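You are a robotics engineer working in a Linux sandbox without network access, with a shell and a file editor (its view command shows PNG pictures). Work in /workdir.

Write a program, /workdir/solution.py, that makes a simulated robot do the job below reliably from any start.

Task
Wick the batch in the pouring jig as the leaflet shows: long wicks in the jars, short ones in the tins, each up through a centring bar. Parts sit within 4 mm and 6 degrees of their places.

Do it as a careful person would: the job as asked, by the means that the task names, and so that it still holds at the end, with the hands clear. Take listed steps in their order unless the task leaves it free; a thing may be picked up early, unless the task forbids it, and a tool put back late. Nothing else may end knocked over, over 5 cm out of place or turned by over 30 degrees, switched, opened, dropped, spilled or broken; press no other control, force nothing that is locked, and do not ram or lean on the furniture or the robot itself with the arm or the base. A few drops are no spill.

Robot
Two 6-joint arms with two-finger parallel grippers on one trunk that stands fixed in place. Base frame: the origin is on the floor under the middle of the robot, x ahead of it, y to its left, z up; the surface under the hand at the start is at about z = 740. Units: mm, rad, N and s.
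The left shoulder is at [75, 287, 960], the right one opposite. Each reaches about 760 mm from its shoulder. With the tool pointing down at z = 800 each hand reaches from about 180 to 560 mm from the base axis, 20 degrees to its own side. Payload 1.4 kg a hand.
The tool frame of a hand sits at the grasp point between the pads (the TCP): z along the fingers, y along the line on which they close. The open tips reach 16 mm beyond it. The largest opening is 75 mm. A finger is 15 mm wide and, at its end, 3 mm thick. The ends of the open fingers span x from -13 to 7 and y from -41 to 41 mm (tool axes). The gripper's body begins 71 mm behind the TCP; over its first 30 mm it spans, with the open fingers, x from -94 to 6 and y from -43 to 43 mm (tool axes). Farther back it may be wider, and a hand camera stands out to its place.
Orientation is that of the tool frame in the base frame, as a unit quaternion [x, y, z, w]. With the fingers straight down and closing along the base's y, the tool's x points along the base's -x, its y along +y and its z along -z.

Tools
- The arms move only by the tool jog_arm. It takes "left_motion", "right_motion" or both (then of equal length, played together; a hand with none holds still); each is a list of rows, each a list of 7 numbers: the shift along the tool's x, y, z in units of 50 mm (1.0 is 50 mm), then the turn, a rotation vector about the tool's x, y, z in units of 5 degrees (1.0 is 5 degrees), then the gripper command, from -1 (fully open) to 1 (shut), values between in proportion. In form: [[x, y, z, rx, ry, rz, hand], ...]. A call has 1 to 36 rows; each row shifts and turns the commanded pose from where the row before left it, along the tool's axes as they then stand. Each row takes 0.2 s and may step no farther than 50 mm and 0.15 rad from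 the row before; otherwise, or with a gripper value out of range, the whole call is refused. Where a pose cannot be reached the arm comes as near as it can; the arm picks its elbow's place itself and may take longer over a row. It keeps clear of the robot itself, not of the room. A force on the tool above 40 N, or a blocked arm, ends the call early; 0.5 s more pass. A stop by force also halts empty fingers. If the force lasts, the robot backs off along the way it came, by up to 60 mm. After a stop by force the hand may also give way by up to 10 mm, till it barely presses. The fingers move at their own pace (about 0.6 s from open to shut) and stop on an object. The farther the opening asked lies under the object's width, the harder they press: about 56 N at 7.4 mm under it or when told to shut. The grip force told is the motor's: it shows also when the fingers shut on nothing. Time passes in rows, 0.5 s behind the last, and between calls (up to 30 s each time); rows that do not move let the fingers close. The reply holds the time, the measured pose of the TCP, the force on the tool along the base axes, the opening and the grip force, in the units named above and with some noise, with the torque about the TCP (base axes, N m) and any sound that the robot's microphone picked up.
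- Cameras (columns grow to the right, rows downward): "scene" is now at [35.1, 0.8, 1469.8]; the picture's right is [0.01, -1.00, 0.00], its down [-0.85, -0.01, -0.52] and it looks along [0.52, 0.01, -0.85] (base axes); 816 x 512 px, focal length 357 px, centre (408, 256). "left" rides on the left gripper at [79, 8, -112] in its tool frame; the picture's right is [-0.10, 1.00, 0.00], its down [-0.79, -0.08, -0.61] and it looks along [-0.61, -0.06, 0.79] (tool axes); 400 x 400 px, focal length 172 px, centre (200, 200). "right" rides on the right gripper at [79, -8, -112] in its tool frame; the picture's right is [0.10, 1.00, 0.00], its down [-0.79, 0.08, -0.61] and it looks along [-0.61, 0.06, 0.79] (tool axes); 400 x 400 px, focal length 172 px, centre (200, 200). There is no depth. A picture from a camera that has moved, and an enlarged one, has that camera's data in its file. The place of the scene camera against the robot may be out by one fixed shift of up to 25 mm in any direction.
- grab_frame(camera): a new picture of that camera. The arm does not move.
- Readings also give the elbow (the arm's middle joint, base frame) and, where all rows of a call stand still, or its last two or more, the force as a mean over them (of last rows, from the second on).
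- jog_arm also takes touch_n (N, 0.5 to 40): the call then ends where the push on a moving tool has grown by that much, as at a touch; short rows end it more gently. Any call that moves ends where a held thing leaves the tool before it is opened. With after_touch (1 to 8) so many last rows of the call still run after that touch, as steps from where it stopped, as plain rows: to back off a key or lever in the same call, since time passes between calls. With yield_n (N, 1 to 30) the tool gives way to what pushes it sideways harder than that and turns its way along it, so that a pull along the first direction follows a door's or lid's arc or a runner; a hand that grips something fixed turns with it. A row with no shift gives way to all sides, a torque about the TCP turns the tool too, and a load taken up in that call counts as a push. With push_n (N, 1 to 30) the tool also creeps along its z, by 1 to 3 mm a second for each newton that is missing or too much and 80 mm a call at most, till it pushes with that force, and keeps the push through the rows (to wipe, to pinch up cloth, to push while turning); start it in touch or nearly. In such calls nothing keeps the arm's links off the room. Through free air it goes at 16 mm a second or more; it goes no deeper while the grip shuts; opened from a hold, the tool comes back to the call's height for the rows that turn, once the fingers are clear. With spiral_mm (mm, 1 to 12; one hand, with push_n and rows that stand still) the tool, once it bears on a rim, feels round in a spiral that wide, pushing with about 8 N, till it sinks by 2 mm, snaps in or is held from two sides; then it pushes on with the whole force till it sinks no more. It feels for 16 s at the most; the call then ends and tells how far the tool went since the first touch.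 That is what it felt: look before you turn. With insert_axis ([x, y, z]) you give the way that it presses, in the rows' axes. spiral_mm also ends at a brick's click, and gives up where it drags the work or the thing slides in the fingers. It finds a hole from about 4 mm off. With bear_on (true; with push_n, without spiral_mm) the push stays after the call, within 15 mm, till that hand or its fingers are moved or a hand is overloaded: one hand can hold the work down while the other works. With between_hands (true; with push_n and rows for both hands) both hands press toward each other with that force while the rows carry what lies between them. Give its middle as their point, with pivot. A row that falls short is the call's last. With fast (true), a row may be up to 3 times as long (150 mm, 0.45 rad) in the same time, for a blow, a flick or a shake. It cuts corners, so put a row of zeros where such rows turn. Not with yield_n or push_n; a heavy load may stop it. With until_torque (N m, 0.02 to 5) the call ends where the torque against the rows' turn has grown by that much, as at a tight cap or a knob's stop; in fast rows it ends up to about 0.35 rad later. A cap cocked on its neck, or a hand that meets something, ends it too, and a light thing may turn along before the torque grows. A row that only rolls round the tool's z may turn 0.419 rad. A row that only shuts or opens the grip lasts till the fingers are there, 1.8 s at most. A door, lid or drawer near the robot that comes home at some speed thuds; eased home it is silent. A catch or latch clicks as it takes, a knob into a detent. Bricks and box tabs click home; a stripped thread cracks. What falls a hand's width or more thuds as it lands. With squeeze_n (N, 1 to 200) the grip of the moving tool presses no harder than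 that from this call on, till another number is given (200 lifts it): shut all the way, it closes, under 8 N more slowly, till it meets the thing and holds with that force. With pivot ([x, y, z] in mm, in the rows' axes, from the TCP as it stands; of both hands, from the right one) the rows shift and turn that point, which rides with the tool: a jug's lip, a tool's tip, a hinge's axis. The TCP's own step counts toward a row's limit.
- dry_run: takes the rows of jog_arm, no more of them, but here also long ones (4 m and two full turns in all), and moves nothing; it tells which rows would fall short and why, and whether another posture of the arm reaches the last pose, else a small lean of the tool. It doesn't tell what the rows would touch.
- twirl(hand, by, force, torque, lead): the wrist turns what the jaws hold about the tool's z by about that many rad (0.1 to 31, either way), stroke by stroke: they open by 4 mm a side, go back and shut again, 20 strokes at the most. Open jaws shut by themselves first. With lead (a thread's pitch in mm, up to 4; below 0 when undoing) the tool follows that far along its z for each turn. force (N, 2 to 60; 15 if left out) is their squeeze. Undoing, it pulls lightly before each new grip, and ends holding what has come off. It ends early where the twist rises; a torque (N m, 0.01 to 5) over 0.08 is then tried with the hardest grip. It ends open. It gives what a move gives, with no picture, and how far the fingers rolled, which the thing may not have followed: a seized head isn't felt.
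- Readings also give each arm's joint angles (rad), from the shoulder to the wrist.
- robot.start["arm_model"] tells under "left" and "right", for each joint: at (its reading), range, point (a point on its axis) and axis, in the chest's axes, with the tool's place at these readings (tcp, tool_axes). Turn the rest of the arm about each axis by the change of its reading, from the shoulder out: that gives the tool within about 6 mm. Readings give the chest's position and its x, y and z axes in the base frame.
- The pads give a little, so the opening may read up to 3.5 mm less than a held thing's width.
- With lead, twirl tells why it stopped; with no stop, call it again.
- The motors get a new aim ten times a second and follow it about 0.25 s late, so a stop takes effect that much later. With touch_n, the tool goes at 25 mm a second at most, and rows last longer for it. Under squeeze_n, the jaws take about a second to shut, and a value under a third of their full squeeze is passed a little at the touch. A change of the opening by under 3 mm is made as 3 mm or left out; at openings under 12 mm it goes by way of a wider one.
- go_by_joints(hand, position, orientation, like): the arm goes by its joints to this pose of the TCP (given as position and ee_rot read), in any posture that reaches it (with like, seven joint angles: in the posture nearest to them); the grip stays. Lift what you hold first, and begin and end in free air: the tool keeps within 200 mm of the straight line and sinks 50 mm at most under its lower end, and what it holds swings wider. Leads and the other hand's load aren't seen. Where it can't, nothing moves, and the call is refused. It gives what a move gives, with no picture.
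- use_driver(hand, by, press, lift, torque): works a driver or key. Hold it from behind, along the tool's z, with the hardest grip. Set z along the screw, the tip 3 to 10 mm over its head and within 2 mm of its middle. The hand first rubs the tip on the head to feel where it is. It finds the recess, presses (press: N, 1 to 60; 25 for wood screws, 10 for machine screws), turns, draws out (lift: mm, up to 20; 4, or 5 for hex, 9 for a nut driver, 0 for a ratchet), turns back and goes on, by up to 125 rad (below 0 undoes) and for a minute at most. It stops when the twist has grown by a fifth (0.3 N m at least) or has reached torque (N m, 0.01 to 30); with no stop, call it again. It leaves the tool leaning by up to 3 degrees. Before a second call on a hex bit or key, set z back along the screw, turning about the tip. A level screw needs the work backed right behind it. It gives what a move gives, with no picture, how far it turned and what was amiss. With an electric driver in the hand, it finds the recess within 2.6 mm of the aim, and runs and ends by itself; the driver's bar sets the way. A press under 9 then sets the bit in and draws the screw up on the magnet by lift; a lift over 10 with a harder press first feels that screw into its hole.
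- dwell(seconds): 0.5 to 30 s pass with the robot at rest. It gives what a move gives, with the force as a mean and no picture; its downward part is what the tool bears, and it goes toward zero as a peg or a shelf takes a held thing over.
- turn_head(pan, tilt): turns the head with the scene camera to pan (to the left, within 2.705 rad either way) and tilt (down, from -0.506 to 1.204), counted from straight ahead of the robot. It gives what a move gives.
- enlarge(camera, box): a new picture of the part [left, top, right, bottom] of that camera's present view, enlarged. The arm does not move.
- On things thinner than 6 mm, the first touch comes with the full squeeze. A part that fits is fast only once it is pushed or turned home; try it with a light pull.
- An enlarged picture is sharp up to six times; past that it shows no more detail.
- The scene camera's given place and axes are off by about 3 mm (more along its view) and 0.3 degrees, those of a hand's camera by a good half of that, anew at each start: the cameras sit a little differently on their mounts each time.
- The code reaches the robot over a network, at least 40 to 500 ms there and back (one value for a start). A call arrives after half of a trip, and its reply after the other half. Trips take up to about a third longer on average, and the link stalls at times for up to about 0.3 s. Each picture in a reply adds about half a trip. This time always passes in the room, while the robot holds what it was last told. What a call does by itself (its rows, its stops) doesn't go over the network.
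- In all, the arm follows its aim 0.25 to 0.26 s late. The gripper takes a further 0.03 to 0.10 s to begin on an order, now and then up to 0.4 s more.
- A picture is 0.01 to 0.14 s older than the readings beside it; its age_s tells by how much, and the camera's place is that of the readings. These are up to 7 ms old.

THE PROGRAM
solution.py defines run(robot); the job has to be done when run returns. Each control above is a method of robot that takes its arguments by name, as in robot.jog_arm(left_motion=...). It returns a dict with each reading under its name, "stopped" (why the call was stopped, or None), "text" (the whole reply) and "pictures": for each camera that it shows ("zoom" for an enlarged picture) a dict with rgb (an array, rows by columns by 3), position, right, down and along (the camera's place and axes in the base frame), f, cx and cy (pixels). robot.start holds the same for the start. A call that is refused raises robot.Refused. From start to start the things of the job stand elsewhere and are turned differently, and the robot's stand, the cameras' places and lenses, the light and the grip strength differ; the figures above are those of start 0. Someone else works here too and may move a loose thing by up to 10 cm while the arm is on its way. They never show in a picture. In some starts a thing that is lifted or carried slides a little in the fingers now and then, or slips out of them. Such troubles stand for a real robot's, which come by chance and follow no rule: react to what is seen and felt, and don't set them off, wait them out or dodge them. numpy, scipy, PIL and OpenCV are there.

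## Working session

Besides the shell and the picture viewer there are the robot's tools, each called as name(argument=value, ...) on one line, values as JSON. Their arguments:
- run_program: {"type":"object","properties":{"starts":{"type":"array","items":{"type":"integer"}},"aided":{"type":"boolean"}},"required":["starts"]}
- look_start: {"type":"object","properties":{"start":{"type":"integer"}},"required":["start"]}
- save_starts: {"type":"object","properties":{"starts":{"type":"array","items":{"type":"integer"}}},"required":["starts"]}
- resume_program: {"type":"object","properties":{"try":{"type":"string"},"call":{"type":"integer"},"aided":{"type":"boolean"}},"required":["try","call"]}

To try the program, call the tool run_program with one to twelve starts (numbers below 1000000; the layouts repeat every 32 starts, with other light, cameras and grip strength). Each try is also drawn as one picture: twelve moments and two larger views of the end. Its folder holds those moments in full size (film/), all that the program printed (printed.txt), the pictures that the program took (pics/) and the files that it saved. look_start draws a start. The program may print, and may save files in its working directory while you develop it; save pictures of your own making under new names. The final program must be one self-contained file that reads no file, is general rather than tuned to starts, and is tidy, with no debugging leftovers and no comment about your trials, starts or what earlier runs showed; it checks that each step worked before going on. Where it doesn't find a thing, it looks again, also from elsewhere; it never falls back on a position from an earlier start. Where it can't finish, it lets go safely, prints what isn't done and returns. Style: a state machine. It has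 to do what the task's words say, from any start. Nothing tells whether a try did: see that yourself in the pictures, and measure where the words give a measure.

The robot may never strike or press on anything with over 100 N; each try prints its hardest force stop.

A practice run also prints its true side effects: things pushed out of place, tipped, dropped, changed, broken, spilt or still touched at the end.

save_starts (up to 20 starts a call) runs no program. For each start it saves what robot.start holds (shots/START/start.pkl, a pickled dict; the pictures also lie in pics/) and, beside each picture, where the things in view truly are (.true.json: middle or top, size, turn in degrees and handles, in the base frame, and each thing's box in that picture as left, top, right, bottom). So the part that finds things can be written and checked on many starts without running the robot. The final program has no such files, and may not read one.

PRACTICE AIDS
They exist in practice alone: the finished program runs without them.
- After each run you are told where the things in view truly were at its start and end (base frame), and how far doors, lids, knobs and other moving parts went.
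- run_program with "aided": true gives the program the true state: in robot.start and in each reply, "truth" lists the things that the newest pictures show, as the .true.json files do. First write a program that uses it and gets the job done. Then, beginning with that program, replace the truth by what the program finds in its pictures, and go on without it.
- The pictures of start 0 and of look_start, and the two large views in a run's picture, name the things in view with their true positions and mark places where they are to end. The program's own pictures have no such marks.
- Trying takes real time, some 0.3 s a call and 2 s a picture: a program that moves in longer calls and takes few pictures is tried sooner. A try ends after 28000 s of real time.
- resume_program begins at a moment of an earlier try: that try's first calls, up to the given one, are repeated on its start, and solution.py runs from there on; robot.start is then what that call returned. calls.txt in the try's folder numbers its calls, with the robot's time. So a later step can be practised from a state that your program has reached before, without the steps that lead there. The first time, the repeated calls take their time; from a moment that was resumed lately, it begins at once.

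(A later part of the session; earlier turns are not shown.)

```bash
cd /workdir && sed -n '/CHOOSE long wick/,/#468 Setback/p' runs/026_start123/log.txt | tail -62 | cut -c1-200
```

```text
  #425 load True s=0.43 loc [-0.2 -0.1  0.  -0.2 -0.1 -0.1] | hold [-1.9  0.2 86.2] axis [  0.7  -0.  -57.3] open 1.7 true-est [-4.5  7.  21.9] tilt 39/1.1
  #428 settle True n=3 from [-1.4  0.8  4.3] to [-0.8 -0.3  0.4 -0.3  1.6  0.1]
  #429 glide [ 1.   4.3  4.8  0.7 -0.3  0. ] F [1.2 0.4 3.2]
  #431 load True s=0.29 loc [ 0.4 -0.5  0.4  0.   0.  -0.2] | hold [-1.9  0.2 86.2] axis [  0.7  -0.  -57.3] open 1.7 true-est [-3.8  6.3 22. ] tilt 41/0.7
  #444 settle True n=13 from [1.7 3.8 8.6] to [ 1.6  1.1  1.3  0.5 -0.4 -0.4]
  #445 glide [ 2.5  3.3  7.8  0.6 -0.6  0.2] F [-0.5  0.7  4.5]
  #446 glide [ 0.4  2.2 -2.3  0.1  0.2  0.1] F [-3.  -1.6 -0.2]
  #448 load True s=0.5 loc [ 0.6 -0.1 -0.1 -0.  -0.1 -0.1] | hold [-1.9  0.2 86.2] axis [  0.7  -0.  -57.3] open 1.9 true-est [-3.6  8.8 23.1] tilt 47/0.2
  #454 settle True n=6 from [1.6 2.8 1.2] to [ 0.7  0.5  0.2  0.1  0.  -0.5]
  #455 glide [ 2.9  1.3  6.8  0.2 -0.4  0.1] F [0.6 1.6 5.4]
  #459 check False s=0.34 loc [-0.8  1.1 -0.5  0.3  0.2  0.2] | off [0. 0. 0. 0. 0. 0.] top [0. 0. 0.] true-est [-60.  101.  -50.7] tilt 109/0.0
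  #462 check False s=0.37 loc [ 0.4  0.5  0.5  0.1 -0.1  0.2] | off [  0.1  -0.8   3.2 -14.4   0.3  -0. ] top [ 0.6 23.5  0.2] true-est [-60.3  89.7 -52.4] tilt 109/14.4
  #465 check False s=0.38 loc [-0.1  0.9 -0.4 -0.1  0.2  0.1] | off [ -0.3  -0.6   2.5 -13.6   0.8  -0. ] top [ 1.  22.5 -0.2] true-est [-60.3  90.1 -51.9] tilt 109/13.7
  #468 check False s=0.12 loc [ 1.  -0.7  0.4 -0.2 -0.2 -0.2] | off [ -0.2  -0.8   4.3 -13.9   0.4  -0. ] top [ 0.5 22.8  1.4] true-est [-60.1  90.  -53.5] tilt 109/13.9
>>> #468 Setback: the long wick does not show at its place
#758 t=1398 CHOOSE long wick at [ 505.6 -267.2] -> 4 right tilt 0 az 105/120 open 30 gap 62/9
  #762 part True s=0.81 loc [-0.6 -1.2  0.1  0.1  0.  -0.2] |  true-est [-0.3 -0.2  0. ] tilt 0/0.0
  #765 part True s=0.88 loc [-0.6  0.1  0.1  0.1 -0.1 -0. ] |  true-est [-0.   0.7  0. ] tilt 0/0.0
  #766 settle True n=0 from [ 0.6 -0.2  0.5] to [ 0.6 -0.2  0.5  0.3 -0.4  0.2]
  #769 part True s=0.9 loc [-0.2  0.9  0.1  0.1  0.  -0.1] |  true-est [0.3 1.2 0. ] tilt 0/0.0
  #770 settle True n=1 from [1.5 2.1 2.4] to [-0.2 -0.2 -0.3  0.2  0.  -0.4]
  #774 load True s=0.71 loc [ 0.3  0.1 -0.  -0.1 -0.1  0.1] | hold [ 0.7 -0.  84.4] axis [ -0.7   0.1 -57.3] open 1.7 true-est [ 0.1  1.  -1.3] tilt 0/1.1
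  #777 load True s=0.86 loc [ 0.  -0.7 -0.9 -0.   0.  -0.1] | hold [ 0.8 -0.1 84.4] axis [ -0.8   0.1 -57.3] open 1.7 true-est [-0.2 -0.9  0. ] tilt 1/0.3
  #778 glide [ 2.7  1.2  3.4  0.3 -0.5  0.2] F [3.3 1.4 0.6]
  #780 load True s=0.86 loc [-0.4  0.7  0.1  0.2  0.1  0.1] | hold [ 0.7 -0.1 84.4] axis [ -0.7   0.2 -57.3] open 1.7 true-est [-0.8  0.6 -0.2] tilt 1/0.7
  #782 settle True n=2 from [2.1 2.9 7.4] to [-0.3 -0.5 -0.8 -0.1  0.6  0.4]
  #783 glide [ 0.6  1.9  0.2  0.1 -0.1 -0.3] F [-0.9 -0.2  0.8]
  #785 load True s=0.29 loc [ 0.7 -0.4  0.4 -0.1 -0.1 -0.1] | hold [ 0.7 -0.1 84.4] axis [ -0.7   0.2 -57.3] open 1.7 true-est [ 1.4 -0.8  0.6] tilt 0/0.1
  #792 settle True n=7 from [1.6 1.7 4.5] to [ 1.1  0.4  0.7 -0.3  0.2 -0.4]
  #793 glide [ 2.8  1.2  3.1 -0.  -0.3  0.1] F [-0.8 -0.9  4.6]
  #797 check False s=0.94 loc [-0.3  0.3 -0.6  0.  -0.   0.1] | off [0. 0. 0. 0. 0. 0.] top [0. 0. 0.] true-est [0.  0.  0.3] tilt 0/0.0
  #800 check True s=0.88 loc [ 0.2  1.1  0.4  0.2 -0.   0.2] | off [ 0.4 -0.9  1.9 -0.4  0.4 -0. ] top [ 1.1 -0.3  1.9] true-est [-0.7  0.6 -1.6] tilt 0/0.5
>>> #800 Setback: no long wick is in view
#807 SURVEY {'bar': 5} [1, 2, 2, 2, 2]
#811 SEARCH [ 343.4 -254.5 1004.7] [ 0.  -0.8 -0.5  0.  -0.  -0.2] {'bar': 5} 14203.0
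#815 SEARCH [ 284.6 -317.6 1007. ] [ 0.4 -0.   0.5  0.  -0.  -0.1] {'bar': 5} 10075.0
#820 SEARCH [ 223.7 -406.3 1005.4] FAILED {'bar': 5} 8572.0
#824 SEARCH [ 408.1    3.9 1008.2] [ 0.8 -0.7  0.  -0.2 -0.   0. ] {'bar': 5, 'long wick': 1} 7707.0
#834 SEARCH [ 249.4 -329.9 1005.4] [ 0.4  0.2  0.4  0.2 -0.  -0.2] {'bar': 5} 6861.0
#839 SEARCH [ 227.8  322.1 1009.7] FAILED {'bar': 5} 6066.0
>>> #839 Setback: no long wick is in view
#846 SURVEY {'bar': 5} [1, 2, 2, 2, 2]
>>> #846 Setback: no long wick is in view
#852 SURVEY {'bar': 5} [1, 2, 2, 2, 2]
>>> #852 Setback: no long wick is in view
#858 SURVEY {'bar': 5} [1, 2, 2, 2, 2]
>>> #858 Setback: no long wick is in view
#864 SURVEY {'bar': 5} [1, 2, 2, 2, 2]
>>> #864 Setback: no long wick is in view
#870 SURVEY {'bar': 5} [1, 2, 2, 2, 2]
>>> #870 Setback: no long wick is in view
#876 SURVEY {'bar': 5} [1, 2, 2, 2, 2]
>>> #876 Setback: no long wick is in view
#882 SURVEY {'bar': 5} [1, 2, 2, 2, 2]
>>> #882 Setback: no long wick is in view
>>> #882 Not done: pocket 1 has no long wick in place
>>> #882 Not done: pocket 2 has no bar in place
>>> #882 Not done: pocket 4 has no bar in place
>>> #882 Not done: pocket 1 has no bar in place
>>> #882 Not done: pocket 3 has no bar in place
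>>> #882 Not done: pocket 5 has no bar in place
>>> #882 END t=1561 real 1679 cpu 461
```

```bash
cd /workdir && wc -l src/*.py && cat src/60_job.py
```

```text
   195 src/10_geometry.py
   351 src/20_vision.py
   380 src/30_find.py
   331 src/40_arm.py
   197 src/50_plan.py
   590 src/60_job.py
  2044 total
# --------------------------------------------------------------------------------------
# The job
# --------------------------------------------------------------------------------------

STEPS = ((TIN, (1, 3)), (JAR, (0, 2, 4)), (SHORT_WICK, (1, 3)), (LONG_WICK, (0, 2, 4)),
         (BAR, (1, 3)), (BAR, (0, 2, 4)))
HIGH = TABLE + 155
FIRST_LOOKS = ((50, 70, -20, 0), (70, 20, -50, 28), (30, 120, 15, 22), (60, 60, -75, 5))
THREAD_AIMS = (-0.5, -3.0, 2.2, -0.5, -5.0)
SEAT_AIMS = 1.1 * np.array([[0, 0, 0], [1, 0, 0], [-1, 0, 0], [0, 1, 0], [0, -1, 0]])
MOST_PICKS, MOST_SETBACKS, MOST_SEARCHES = 40, 12, 60


def layer(kind):
    """Where in a pocket's stack a part of this kind comes."""
    return 0 if kind in VESSELS else 1 if kind in WICKS else 2


def width(kind, by_ends):
    return 2 * (HALF[BAR][not by_ends] if kind == BAR else GIRTH[kind])


def in_fingers(kind, tool, pose):
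    """Covariances of a step of a held part: as it was gripped, roughly so, and after sliding in the fingers."""
    lever = np.cross(np.eye(3), pose[:3, 3] - tool[:3, 3]).T
    to_step = np.block([[np.eye(3), lever], [np.zeros((3, 3)), np.eye(3)]]) @ np.kron(np.eye(2), tool[:3, :3])
    firm = spread(0.3, 0.4, 0.1, 0.7, 1.0, 0) if kind in WICKS else spread(0.6, 0.6, 0.4, 0.7, 1.0, 1.0)
    return (to_step @ firm @ to_step.T, 5 * to_step @ firm @ to_step.T,
            to_step @ spread(2, 0.8, 2, 2, 7, 2) @ to_step.T + spread(0, 0, 5, 0, 0, 0))


def sits_well(part, seat):
    """Whether the part is in its seat, with something to spare."""
    askew = abs(wrap(heading(part.pose) - heading(seat.pose), np.pi)) * (part.kind == BAR)
    return np.linalg.norm(part.middle - seat.middle) < 3.0 and max(lean(part.pose), askew) < np.radians(4.5)


class State(enum.Enum):
    (SURVEY, CALIBRATE, SEARCH, EXAMINE, CHOOSE, APPROACH, GRASP, CARRY, THREAD, SET_DOWN, CHECK, REVIEW,
     FINISH, DONE) = range(14)


class Job:
    """The state machine. Each state does its part, checks it and names the next state."""

    def __init__(self, robot):
        self.robot, self.plate = robot, np.zeros(3)
        self.arms = [Arm(robot, name, self.plate) for name in ('left', 'right')]
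        self.jig, self.loose, self.stacks, self.astray = None, [], [[] for _ in range(5)], {}
        self.head_fix, self.head_view, self.failed = frame(), None, []
        self.around = self.cloth = self.cells = self.doubt = None
        self.calibrated, self.unreviewed = False, list(range(5))
        self.picks = self.setbacks = self.searches = self.tries = 0
        self.arm = self.part = self.take = self.put = self.target = self.pocket = self.hold = self.firm_hold = None

    def run(self):
        state = State.SURVEY
        while state is not State.DONE:
            try:
                state = getattr(self, state.name.lower())()
            except self.robot.Refused as refusal:
                state = State.DONE if state is State.FINISH else self.setback(f'a call was refused: {refusal}')
        for kind, pockets in STEPS:
            for pocket in self.lacking(kind, pockets):
                print(f'Not done: pocket {pocket + 1} has no {kind} in place')

    # What is known of the table

    @property
    def things(self):
        return [self.jig, *self.loose, *itertools.chain(*self.stacks)]

    @property
    def stack(self):
        return [] if self.pocket is None else self.stacks[self.pocket]

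    @property
    def wick(self):
        """The wick that the part in hand is to be threaded on."""
        return self.stack[1] if self.part.kind == BAR and self.stack else None

    def obstacles(self, *apart_from, also=()):
        return Obstacles([thing for thing in [*self.things, *also] if thing not in apart_from],
                         np.vstack([self.around, PLATE + self.plate, SHOULDERS + self.plate]), self.failed)

    def seat(self, kind, pocket):
        """The part as it should end in this pocket."""
        vessel = TIN if pocket % 2 else JAR
        height = SEAT + (0, FLOOR, HEIGHT[vessel] - LUG)[layer(kind)]
        return Thing(kind, self.jig.pose @ frame([0, PITCH * (2 - pocket), height]))

    def seats(self, last):
        """All parts as they should end, up to those of this kind."""
        return [self.seat(kind, pocket) for kind, pockets in STEPS for pocket in pockets if layer(kind) <= layer(last)]

    def cornered(self):
        """The loose parts that are much easier to take now than when the jig has been filled."""
        for part in self.loose:
            if part not in self.astray and footprint_gap(part, self.jig) < 100:
                sooner = [other for other in self.loose if layer(other.kind) < layer(part.kind)]
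                later = least_cost(grasps(part, self.arms, self.obstacles(part, *sooner, also=self.seats(part.kind))))
                if later > 2 * DETOUR:
                    now = least_cost(grasps(part, self.arms, self.obstacles(part)))
                    if later > now + 1.5 * DETOUR:
                        yield part

    def missing(self, kind):
        return COUNT[kind] - sum(thing.kind == kind for thing in self.things)

    def take_note(self, parts):
        """Add those of these parts to the loose ones that are still missing and have room to stand."""
        for part in parts:
            if self.missing(part.kind) > 0 and has_room(part, self.things):
                self.loose.append(part)

    def take_note_of_toppled(self, view):
        """Once parts have been handled, one that is missing may have fallen over."""
        for kind in (*VESSELS, *WICKS):
            if self.picks and self.missing(kind):
                self.take_note(find_toppled(view, kind, self.things, self.around))

    def lacking(self, kind, pockets):
        return [pocket for pocket in pockets if len(self.stacks[pocket]) <= layer(kind)]

    def next_step(self):
        """The kind of part that the leaflet asks for next, and the pockets that still lack it."""
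        for kind, pockets in STEPS:
            if self.lacking(kind, pockets):
                return kind, self.lacking(kind, pockets)
        return None, []

    # Looking

    def turn_head(self, pan):
        self.robot.turn_head(pan=float(pan), tilt=1.0)
        self.head_view = View([self.robot.grab_frame(camera='scene')['pictures']['scene']])
        self.head_view.tone -= colour_cast(self.head_view)

    def seek_jig(self):
        """Look round for the jig and face it squarely. Gives the view that shows it, if any."""
        for pan in (0.0, 0.7, -0.7):
            self.turn_head(pan)
            guess = guess_jig(self.head_view)
            if guess is not None:
                self.turn_head(heading(guess.pose))
                view = self.look_from_head(guess)
                given, self.jig = view.pose, find_jig(view)
                if self.jig is not None:
                    self.head_fix = view.pose @ inverse(given)
                    self.plate[0] = plate_shift(self.head_view, self.head_fix)
                    for arm in self.arms:
                        arm.base[0] = self.plate[0]
                    return view
        return None

    def look_from_head(self, jig, columns=3, rows=2):
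        """A view of the table round the jig from the head, pasted from enlarged tiles."""
        pixels = self.head_view.project(carry(jig.pose, grid([-260, 310], [-520, 500], [0, 100])))
        low, high = np.maximum(pixels.min(0), 0), np.minimum(pixels.max(0), self.head_view.grain.shape[::-1])
        size = (high - low - 6) / (columns, rows)
        tiles = [self.robot.enlarge(camera='scene', box=np.r_[corner, corner + size + 6].tolist())['pictures']['zoom']
                 for corner in low + size * grid(range(columns), range(rows))]
        view = View(tiles)
        view.pose = self.head_fix @ view.pose
        view.screen(frame(self.plate), PLATE_FACES)
        view.tone -= colour_cast(view)
        return view

    def watch_part(self, close=True):
        """Look at the part from the hand. False if it or one of its neighbours has been moved."""
        part, before = self.part, self.part.position
        view = self.arm.look(carry(part.pose, skin(part.kind)))
        if close and sighting(view, part, self.things) is None:
            return True
        belief = spread(2, 2, 2, 3, 3, 3) if part in self.astray else on_table(part, 3)
        return (self.arm.locate(view, self.things, {part: belief}) and np.linalg.norm(part.position - before) < 9
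                and (sighting(view, part, self.things) or 0.0) > (0.55 if close else 0.4)
                and not any(gone(view, thing, self.things) for thing in self.loose))

    def watch_load(self, *also):
        """Look from the hand: where it is, and how the part sits in it. False if the part is lost."""
        arm, part = self.arm, self.part
        part.pose = arm.pose @ self.hold
        view = arm.look(np.vstack([carry(thing.pose, skin(thing.kind)) for thing in (part, *also)]))
        arm.locate(view, self.things, screens=[part])
        near_recess = part.kind in WICKS and self.stack and np.linalg.norm(part.middle - self.target.middle) < 20
        if not near_recess:
            part.pose = arm.pose @ self.firm_hold
            if refit(view, part, self.things, *in_fingers(part.kind, arm.pose, part.pose)):
                self.firm_hold = inverse(arm.pose) @ part.pose
            self.hold = inverse(arm.pose) @ part.pose
        return self.gripping()

    def watch_placed(self, views):
        """Look from the hand at the part that it has set down, and add to the views. False if it doesn't show."""
        arm, part = self.arm, self.part
        part.pose = self.target.pose
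        view = arm.look(carry(part.pose, skin(part.kind)))
        arm.locate(view, self.things, screens=[part])
        views.append(view)
        if self.pocket is None:
            refit(view, part, self.things, on_table(part, 2), on_table(part, 8))
        elif part.kind in WICKS:
            if len(views) > 1:
                pin_down(views, part, self.things, 5, 3000)
            return borne_out(views, part, self.things)
        else:
            yaw = 3 * (part.kind == BAR)
            refit(view, part, self.things, spread(1, 1, 1, 1, 1, yaw), spread(4, 4, 4, 6, 6, 2 * yaw))
        return sighted(view, part, self.things)

    def threaded(self, view):
        """Whether the view shows the wick, if there is one, coming up through the part."""
        if not self.wick:
            return True
        wick = Thing(self.wick.kind, frame(self.wick.position, swing(UP, unit(self.part.top - self.wick.position))))
        top, others = HEIGHT[wick.kind], [thing for thing in [*self.things, self.part] if thing is not self.wick]
        if (stem_share(view, wick, others, top - 22, top - 4, 2.5) or 0.0) < 0.75:
            return False
        self.wick.pose = wick.pose
        return True

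    def vantages(self, arm, point, short=0.0):
        """Poses of the hand over this point or a little short of it, with its camera at different sides."""
        now = heading(arm.pose @ frame(rotation=DOWN))
        for side in np.radians([70, -70, 140, -140, 30, -30]):
            place = np.r_[point[:2], HIGH] - short * turn('z', now + side)[:, 0]
            poses = (frame(place, hand_axes(now + side, tilt)) for tilt in np.radians([0, 12, 24, 36, 50]))
            yield from itertools.islice((pose for pose in poses if arm.leeway(pose) > 0.05), 1)

    def in_sight(self, eye, points):
        hidden = [thing.hides(eye, points, hollow=False) for thing in self.things]
        return ~np.any([*hidden, blocked(eye - self.plate, points - self.plate, PLATE_FACES)], 0)

    def doubts(self, view):
        """Points of the table round the jig, each with how likely the view has missed a part there."""
        cells = carry(self.jig.pose, grid(np.arange(-260, 311, 15), np.arange(-520, 501, 15), [1]))
        cells = cells[self.in_sight(self.jig.position + 1e5 * UP, cells)]
        doubt = 1 + 40 * np.mean([~self.in_sight(view.eye, cells + side) for side in 8 * compass(4)], 0)
        if self.part is not None:
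            doubt += 60 * (np.hypot(*(cells - self.part.position)[:, :2].T) < 130)
        return cells, doubt

    # Moving

    def park(self, arm):
        if arm.aim is not None and not arm.parked:
            arm.travel(arm.pose_at(PARKED), HIGH, 45)
        if arm.aim is None or not arm.parked:
            arm.go_by_joints(PARKED)

    def bring(self, arm, goal):
        """Take one hand high over the goal, with the other out of its way."""
        for other in self.arms:
            if other is not arm:
                self.park(other)
        if not arm.travel(goal, HIGH, 45):
            return False
        arm.renew_aim()
        return True

    def bring_camera(self, point, short, merit):
        """Take that hand near the point whose camera can get the place of most merit."""
        looks = [(arm, pose) for arm in self.arms for pose in self.vantages(arm, point, short)]
        if not looks:
            return False
        merits = [-pose[2, 2] * merit(carry(pose, arm.mount[:3, 3])) for arm, pose in looks]
        self.arm, pose = looks[np.argmax(merits)]
        self.arm.set_opening(WIDEST)
        return self.bring(self.arm, pose)

    def grasp_now(self):
        """The chosen grasp, on the part as it is now believed to stand."""
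        azimuth = self.take.azimuth
        if self.part.kind == BAR:
            azimuth += wrap(heading(self.part.pose) - azimuth, np.pi / 2)
        return grasp_pose(self.part, azimuth, self.take.style)

    def gripping(self):
        wanted = width(self.part.kind, self.take.style.by_ends)
        return max(wanted - 4, 0.7) < self.arm.opening < wanted + 2.5

    def entry(self):
        """How high over its place the part is when it is about to enter it."""
        if self.pocket is None:
            return 0.0
        below = self.stack[-1] if self.stack else self.jig
        return below.top[2] - self.target.position[2] - LUG * (self.part.kind == BAR)

    def put_now(self, rise=0.0, at=None):
        """The tool's pose that has the part, as it sits in the hand, squarely over its place."""
        axes = grasp_pose(self.target, self.put.azimuth, self.put.style)[:3, :3]
        axes = swing(axes @ self.hold[:3, 2], self.target.pose[:3, 2]) @ axes
        if self.part.kind == BAR:
            axes = turn('z', wrap(heading(self.target.pose) - heading(axes @ self.hold[:3, :3]), np.pi)) @ axes
        place = self.target.position if at is None else np.r_[at[:2], self.target.position[2]]
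        return frame(place + rise * UP - axes @ self.hold[:3, 3], axes)

    def lower(self, rise, slack, pace, at=None):
        """Let the part down to this height over its place. False if it stays higher than the slack allows."""
        goal = self.put_now(rise, at)
< truncated lines 310-320 >
...d is dealt with first."""
        if self.hold is not None and self.gripping() and self.tries < len(THREAD_AIMS) + 3:
            return self.try_again(reason)
        self.setbacks += 1
        state = State.SURVEY
        if self.hold is not None:
            reason = reason if self.gripping() else f'the {self.part.kind} has left the fingers'
            if np.hypot(*((self.arm.pose @ self.hold)[:2, 3] - self.target.position[:2])) < 60:
                state = State.CHECK
            self.let_go(self.take.opening)
        print('Setback:', reason)
        return state if self.setbacks < MOST_SETBACKS else State.FINISH

    def miss(self, reason):
        """A setback before the part is in hand: it is to be found anew, and taken another way."""
        self.failed.append(self.grasp_now())
        self.loose.remove(self.part)
        state = self.setback(reason)
        if self.part in self.astray and state is State.SURVEY:
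            self.pocket = self.astray.pop(self.part)
            self.target, state = self.seat(self.part.kind, self.pocket), State.CHECK
        return state

    def try_again(self, reason):
        """Bring the part in hand to its place anew, and after some tries to a free place instead."""
        print('Trying again:', reason)
        self.tries += 1
        if self.tries == len(THREAD_AIMS):
            self.put_aside()
        return State.CARRY

    def put_aside(self):
        key = (self.arm.name, self.take.style)
        stops = [stop for stop in stopovers(self.part, self.cloth, [self.arm], self.obstacles()) if key in stop.grasps]
        if stops:
            stop = min(stops, key=lambda stop: stop.cost + stop.grasps[key].cost)
            self.target, self.put, self.pocket = stop.place, stop.grasps[key], None

    def let_go(self, opening):
        self.hold, self.part.pinched = None, False
        self.arm.work_fingers(opening)

    # States

    def survey(self):
        """Look over the table from the head. Parts that it cannot see stay where they were known to stand."""
        for arm in self.arms:
            self.park(arm)
        view = self.seek_jig() if self.jig is None else self.look_from_head(self.jig)
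        if view is None:
            return self.setback('the jig is not in view')
        known, self.loose = self.loose, list(self.astray)
        self.take_note(find_parts(view, self.things))
        self.take_note(part for part in known if not (part.toppled or gone(view, part, self.things)))
        self.take_note_of_toppled(view)
        self.cells, self.doubt = self.doubts(view)
        if self.calibrated:
            return State.SEARCH
        self.around, self.cloth = surroundings(view, self.things, heading(self.jig.pose))
        return State.CALIBRATE

    def calibrate(self):
        """Let each hand see the jig from a few sides, to learn where it really is."""
        able = []
        for arm in self.arms:
            for back, aside, azimuth, tilt in FIRST_LOOKS:
                pose = arm.within_reach(self.jig.pose @ frame([-back, arm.side * aside, HIGH + 25 - TABLE],
                                                              hand_axes(*np.radians([arm.side * azimuth, tilt]))))
                if arm.leeway(pose) > 0.05 and self.bring(arm, pose):
                    view = arm.look(carry(arm.pose, grid([0], [-50, 50], [-20, 20])))
                    if arm.mount is arm.given_mount:
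                        arm.centre_camera(view)
                    able += [arm] * arm.locate(view, self.things)
            self.park(arm)
        if not able:
            return self.setback('no hand sees the jig')
        self.arms, self.calibrated = [arm for arm in self.arms if arm in able], True
        return State.SEARCH

    def search(self):
        """While a part is missing, look from a hand at the likeliest place that is left."""
        if not (any(map(self.missing, COUNT)) and self.doubt.any() and self.searches < MOST_SEARCHES):
            return State.EXAMINE
        self.searches += 1
        group = max(cKDTree(self.cells).query_ball_point(self.cells, 75), key=lambda group: self.doubt[group].sum())
        cells, doubt = self.cells[group], self.doubt[group]
        self.doubt[group] //= 8
        if self.bring_camera(np.average(cells, 0, doubt), 25, lambda eye: doubt @ self.in_sight(eye, cells)):
            view = self.arm.look(cells)
            self.arm.locate(view, self.things)
            self.take_note(find_parts(view, self.things))
            self.take_note_of_toppled(view)
            slanting = np.hypot(*(self.cells - view.eye)[:, :2].T) > 60
            self.doubt[slanting & view.sharp(self.cells) & view.shows(self.cells, self.things)] = 0
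        return State.SEARCH

    def examine(self):
        """Look along each part that seems to lie on its side, to be sure of it and to tell a mouth from a foot."""
        for part in [part for part in self.loose if part.toppled and part not in self.astray]:
            def end_on(eye):
                facing = unit(eye - part.middle) @ part.pose[:3, 2]
                end = part.middle + np.sign(facing) * (HEIGHT[part.kind] / 2 + 3) * part.pose[:3, 2]
                return abs(facing) * self.in_sight(eye, end + 20 * np.outer([-1, 0, 1], UP)).mean()

            if self.bring_camera(part.middle, 120 if part.kind in VESSELS else 25, end_on):
                view = self.arm.look(carry(part.pose, skin(part.kind)))
                self.arm.locate(view, self.things, {part: on_table(part, 3)})
                if part.kind in VESSELS:
                    find_mouth(view, part, self.things)
                if sighted(view, part, self.things):
                    continue
            self.loose.remove(part)
            return State.SEARCH
        return State.CHOOSE

    def choose(self):
        """Pick the next part, its pocket and the grasp; by way of a free place if that is safer."""
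        kind, pockets = self.next_step()
        if kind is None:
            return State.REVIEW
        if self.picks == MOST_PICKS:
            return State.FINISH
        parts = [part for part in self.loose if part.kind == kind]
        parts = [part for part in parts if part.toppled] or parts
        for part in itertools.islice(self.cornered(), 1):
            parts = [part]
        for part, pocket in self.astray.items():
            kind, parts, pockets = part.kind, [part], [pocket]
        if not parts:
            return self.setback(f'no {kind} is in view')
        takes = {part: grasps(part, self.arms, self.obstacles(part)) for part in parts}
        puts = {pocket: grasps(self.seat(kind, pocket), self.arms,
                               self.obstacles(*self.astray, *self.stacks[pocket] * (kind == BAR)), True)
                for pocket in pockets if parts[0].kind == kind}
        best, self.part, self.pocket = np.inf, parts[0], None
        if puts:
            ways = [[pair_up(takes[part], puts[pocket]) for pocket in pockets] for part in parts]
            costs = np.array([[way[0] for way in row] for row in ways])
            row, column = min(zip(*linear_sum_assignment(np.minimum(costs, 30))), key=lambda cell: costs[cell])
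            self.part, self.pocket, self.target = parts[row], pockets[column], self.seat(kind, pockets[column])
            best, self.take, self.put = ways[row][column]
        onward = puts.get(self.pocket)
        if best > DETOUR + least_cost(takes[self.part]) + (least_cost(onward) if onward else 0):
            later = self.obstacles(self.part, also=[] if onward else self.seats(self.part.kind))
            for stop in stopovers(self.part, self.cloth, self.arms, later):
                cost, take, put = pair_up(takes[self.part], stop.grasps)
                cost += stop.cost + (pair_up(stop.upright, onward)[0] if onward else least_cost(stop.upright))
                if cost < best:
                    best, self.take, self.put, self.target, self.pocket = cost, take, put, stop.place, None
        if not np.isfinite(best):
            return self.setback(f'no hand can take the {self.part.kind}')
        self.arm, self.picks = self.take.arm, self.picks + 1
        return State.APPROACH

    def approach(self):
        arm = self.arm
        arm.set_opening(self.take.opening)
        if not self.bring(arm, self.grasp_now()):
            return self.miss('the arm was stopped on its way')
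        if not (self.watch_part(close=False) and arm.glide(hover_pose(self.part, self.grasp_now()), 25)
                and self.watch_part()):
            return self.miss(f'the {self.part.kind} or a thing near it is not where it was')
        return State.GRASP

    def grasp(self):
        arm, part, take = self.arm, self.part, self.take
        room = min(take.gap, (take.opening - width(part.kind, take.style.by_ends)) / 2)
        across, pinch = np.clip(room / 4, 0.6, 1.5), 8 * UP
        over = shifted(hover_pose(part, self.grasp_now()), -12 * UP)
        if not (arm.glide(over, 10) and arm.settle(over, pinch, across, 3)
                and arm.glide(self.grasp_now(), 10, learn=False) and self.watch_part()
                and arm.settle(self.grasp_now(), pinch, 1.5)):
            return self.miss(f'the {part.kind} is not between the fingers')
        arm.work_fingers(0, 10.0 if part.kind in WICKS else 25.0)
        hold = inverse(arm.pose) @ part.pose
        hold[1, 3] -= carry(hold, (inverse(part.pose) @ arm.pose)[2, 3] * UP)[1]
        if not self.gripping():
            self.let_go(take.opening)
            return self.miss(f'the fingers missed the {part.kind}')
        self.loose.remove(part)
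        self.astray.pop(part, None)
        self.hold, self.firm_hold, self.tries, part.pinched = hold, hold, 0, True
        return State.CARRY

    def carry(self):
        """Lift the part and bring it over its place; a bar stops aside, to leave the wick in view."""
        arm, part = self.arm, self.part
        overhang = PLATE_EDGE + self.plate[0] + 12 - carry(arm.pose @ self.hold, skin(part.kind))[:, 0].min()
        if not (arm.glide(shifted(arm.pose, [np.clip(overhang, 0, 25), 0, 25]), 10) and self.watch_load()):
            return self.setback(f'the {part.kind} did not come up')
        obstacles, load = self.obstacles(), faces(carry(self.hold, skin(part.kind)))
        opening, goal = round(arm.opening), self.put_now(self.entry() + 15)
        if self.wick:
            along = self.jig.pose[:3, 1]
            goal = shifted(goal, 28 * along * (-1 if along @ (goal @ arm.mount - goal)[:3, 3] > 0 else 1))
        height, lowest = HIGH + HEIGHT[part.kind], max(arm.pose[2, 3], goal[2, 3], TABLE) + 25 * part.toppled
        while height > lowest and all(
                obstacles.near(pose[:3, 3]).gap(pose, opening, load) > 15 for pose in arm.route(goal, height - 8, 12)):
            height -= 8
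        arrived = arm.travel(goal, height, 25)
        if arrived and self.tries % 2:
            arm.renew_aim()
        if not (arrived and self.watch_load(self.target)):
            return self.setback('the arm was stopped on its way')
        if self.wick:
            return State.THREAD
        if self.stack and not self.poise(self.entry() + 4, 2.0):
            return self.setback(f'the {part.kind} is not over its place')
        return State.SET_DOWN

    def thread(self):
        """Bring the bar's hole down over the wick's tip. Each new try aims a little nearer or farther."""
        arm, wick = self.arm, self.wick
        seen = Thing(wick.kind, wick.pose)
        if find_tip(arm.view, seen, [thing for thing in self.things if thing is not wick] + [self.part]):
            wick.pose = seen.pose
        sight = unit((wick.top - (self.put_now() @ arm.mount)[:3, 3]) * [1, 1, 0])
        aim, entry = wick.top + THREAD_AIMS[self.tries % len(THREAD_AIMS)] * sight, self.entry()
        if not self.poise(entry + 4, at=aim):
            return self.setback('the bar is not over the wick')
        if not (self.lower(entry - 5, 3.5, 3, aim) and self.lower(entry - 12, 6, 4, aim)):
            return self.setback('the bar did not go over the wick')
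        return State.SET_DOWN

    def set_down(self):
        """Let the part down the last bit. If it catches on a rim, lift it clear and aim a little aside."""
        arm, part = self.arm, self.part
        clear = LUG + 1 if self.wick else 5 if self.stack else self.entry() + 4
        for aim in carry(self.target.pose, SEAT_AIMS[:3] if part.kind == BAR else SEAT_AIMS * (part.kind in VESSELS)):
            if not self.poise(clear, at=aim):
                return self.setback(f'the {part.kind} was caught on its way down')
            if self.lower(-2.0, 9 if part.kind in WICKS else 5.7, 3, aim) and (
                    part.kind not in WICKS or np.hypot(*((arm.pose @ self.hold)[:3, 3] - aim)[:2]) < 3.2):
                self.let_go(self.put.opening)
                arm.glide(hover_pose(max([self.target, *self.stack], key=lambda thing: thing.top[2]), arm.pose), 10)
                return State.CHECK
        return self.setback(f'the {part.kind} did not come down into its place')

    def check(self):
        """See that the part is where it should be, from other sides if need be."""
        arm, part, views, seen = self.arm, self.part, [], None
        for pose in [None, *itertools.islice(self.vantages(arm, self.target.position), 3)]:
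            if (pose is None or arm.travel(pose, HIGH, 45)) and self.watch_placed(views):
                seen = Thing(part.kind, part.pose)
                if self.pocket is None or sits_well(part, self.target) and self.threaded(arm.view):
                    (self.loose if self.pocket is None else self.stack).append(part)
                    return State.CHOOSE
        if self.pocket is not None:
            seen = find_askew(views, self.target, self.things) or seen
        if seen is None:
            return self.setback(f'the {part.kind} does not show at its place')
        print(f'Trying again: the {part.kind} sits badly')
        part.pose, self.astray[part] = seen.pose, self.pocket
        self.loose.append(part)
        return State.CHOOSE

    def review(self):
        """With the hands clear, see from the head that the bars still sit well; a hand checks any that may not."""
        for arm in self.arms:
            self.park(arm)
        view = self.look_from_head(self.jig)
        while self.unreviewed:
            self.pocket = self.unreviewed.pop()
            self.part, self.target = self.stack.pop(), self.seat(BAR, self.pocket)
            refit(view, self.part, self.things, spread(2, 2, 1, 1, 1, 3))
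            if not (sighted(view, self.part, self.things) and sits_well(self.part, self.target)):
                self.bring_camera(self.target.position, 0, lambda eye: 1)
                return State.CHECK
            self.stack.append(self.part)
        return State.FINISH

    def finish(self):
        for arm in self.arms:
            self.park(arm)
        return State.DONE


def run(robot):
    Job(robot).run()
```

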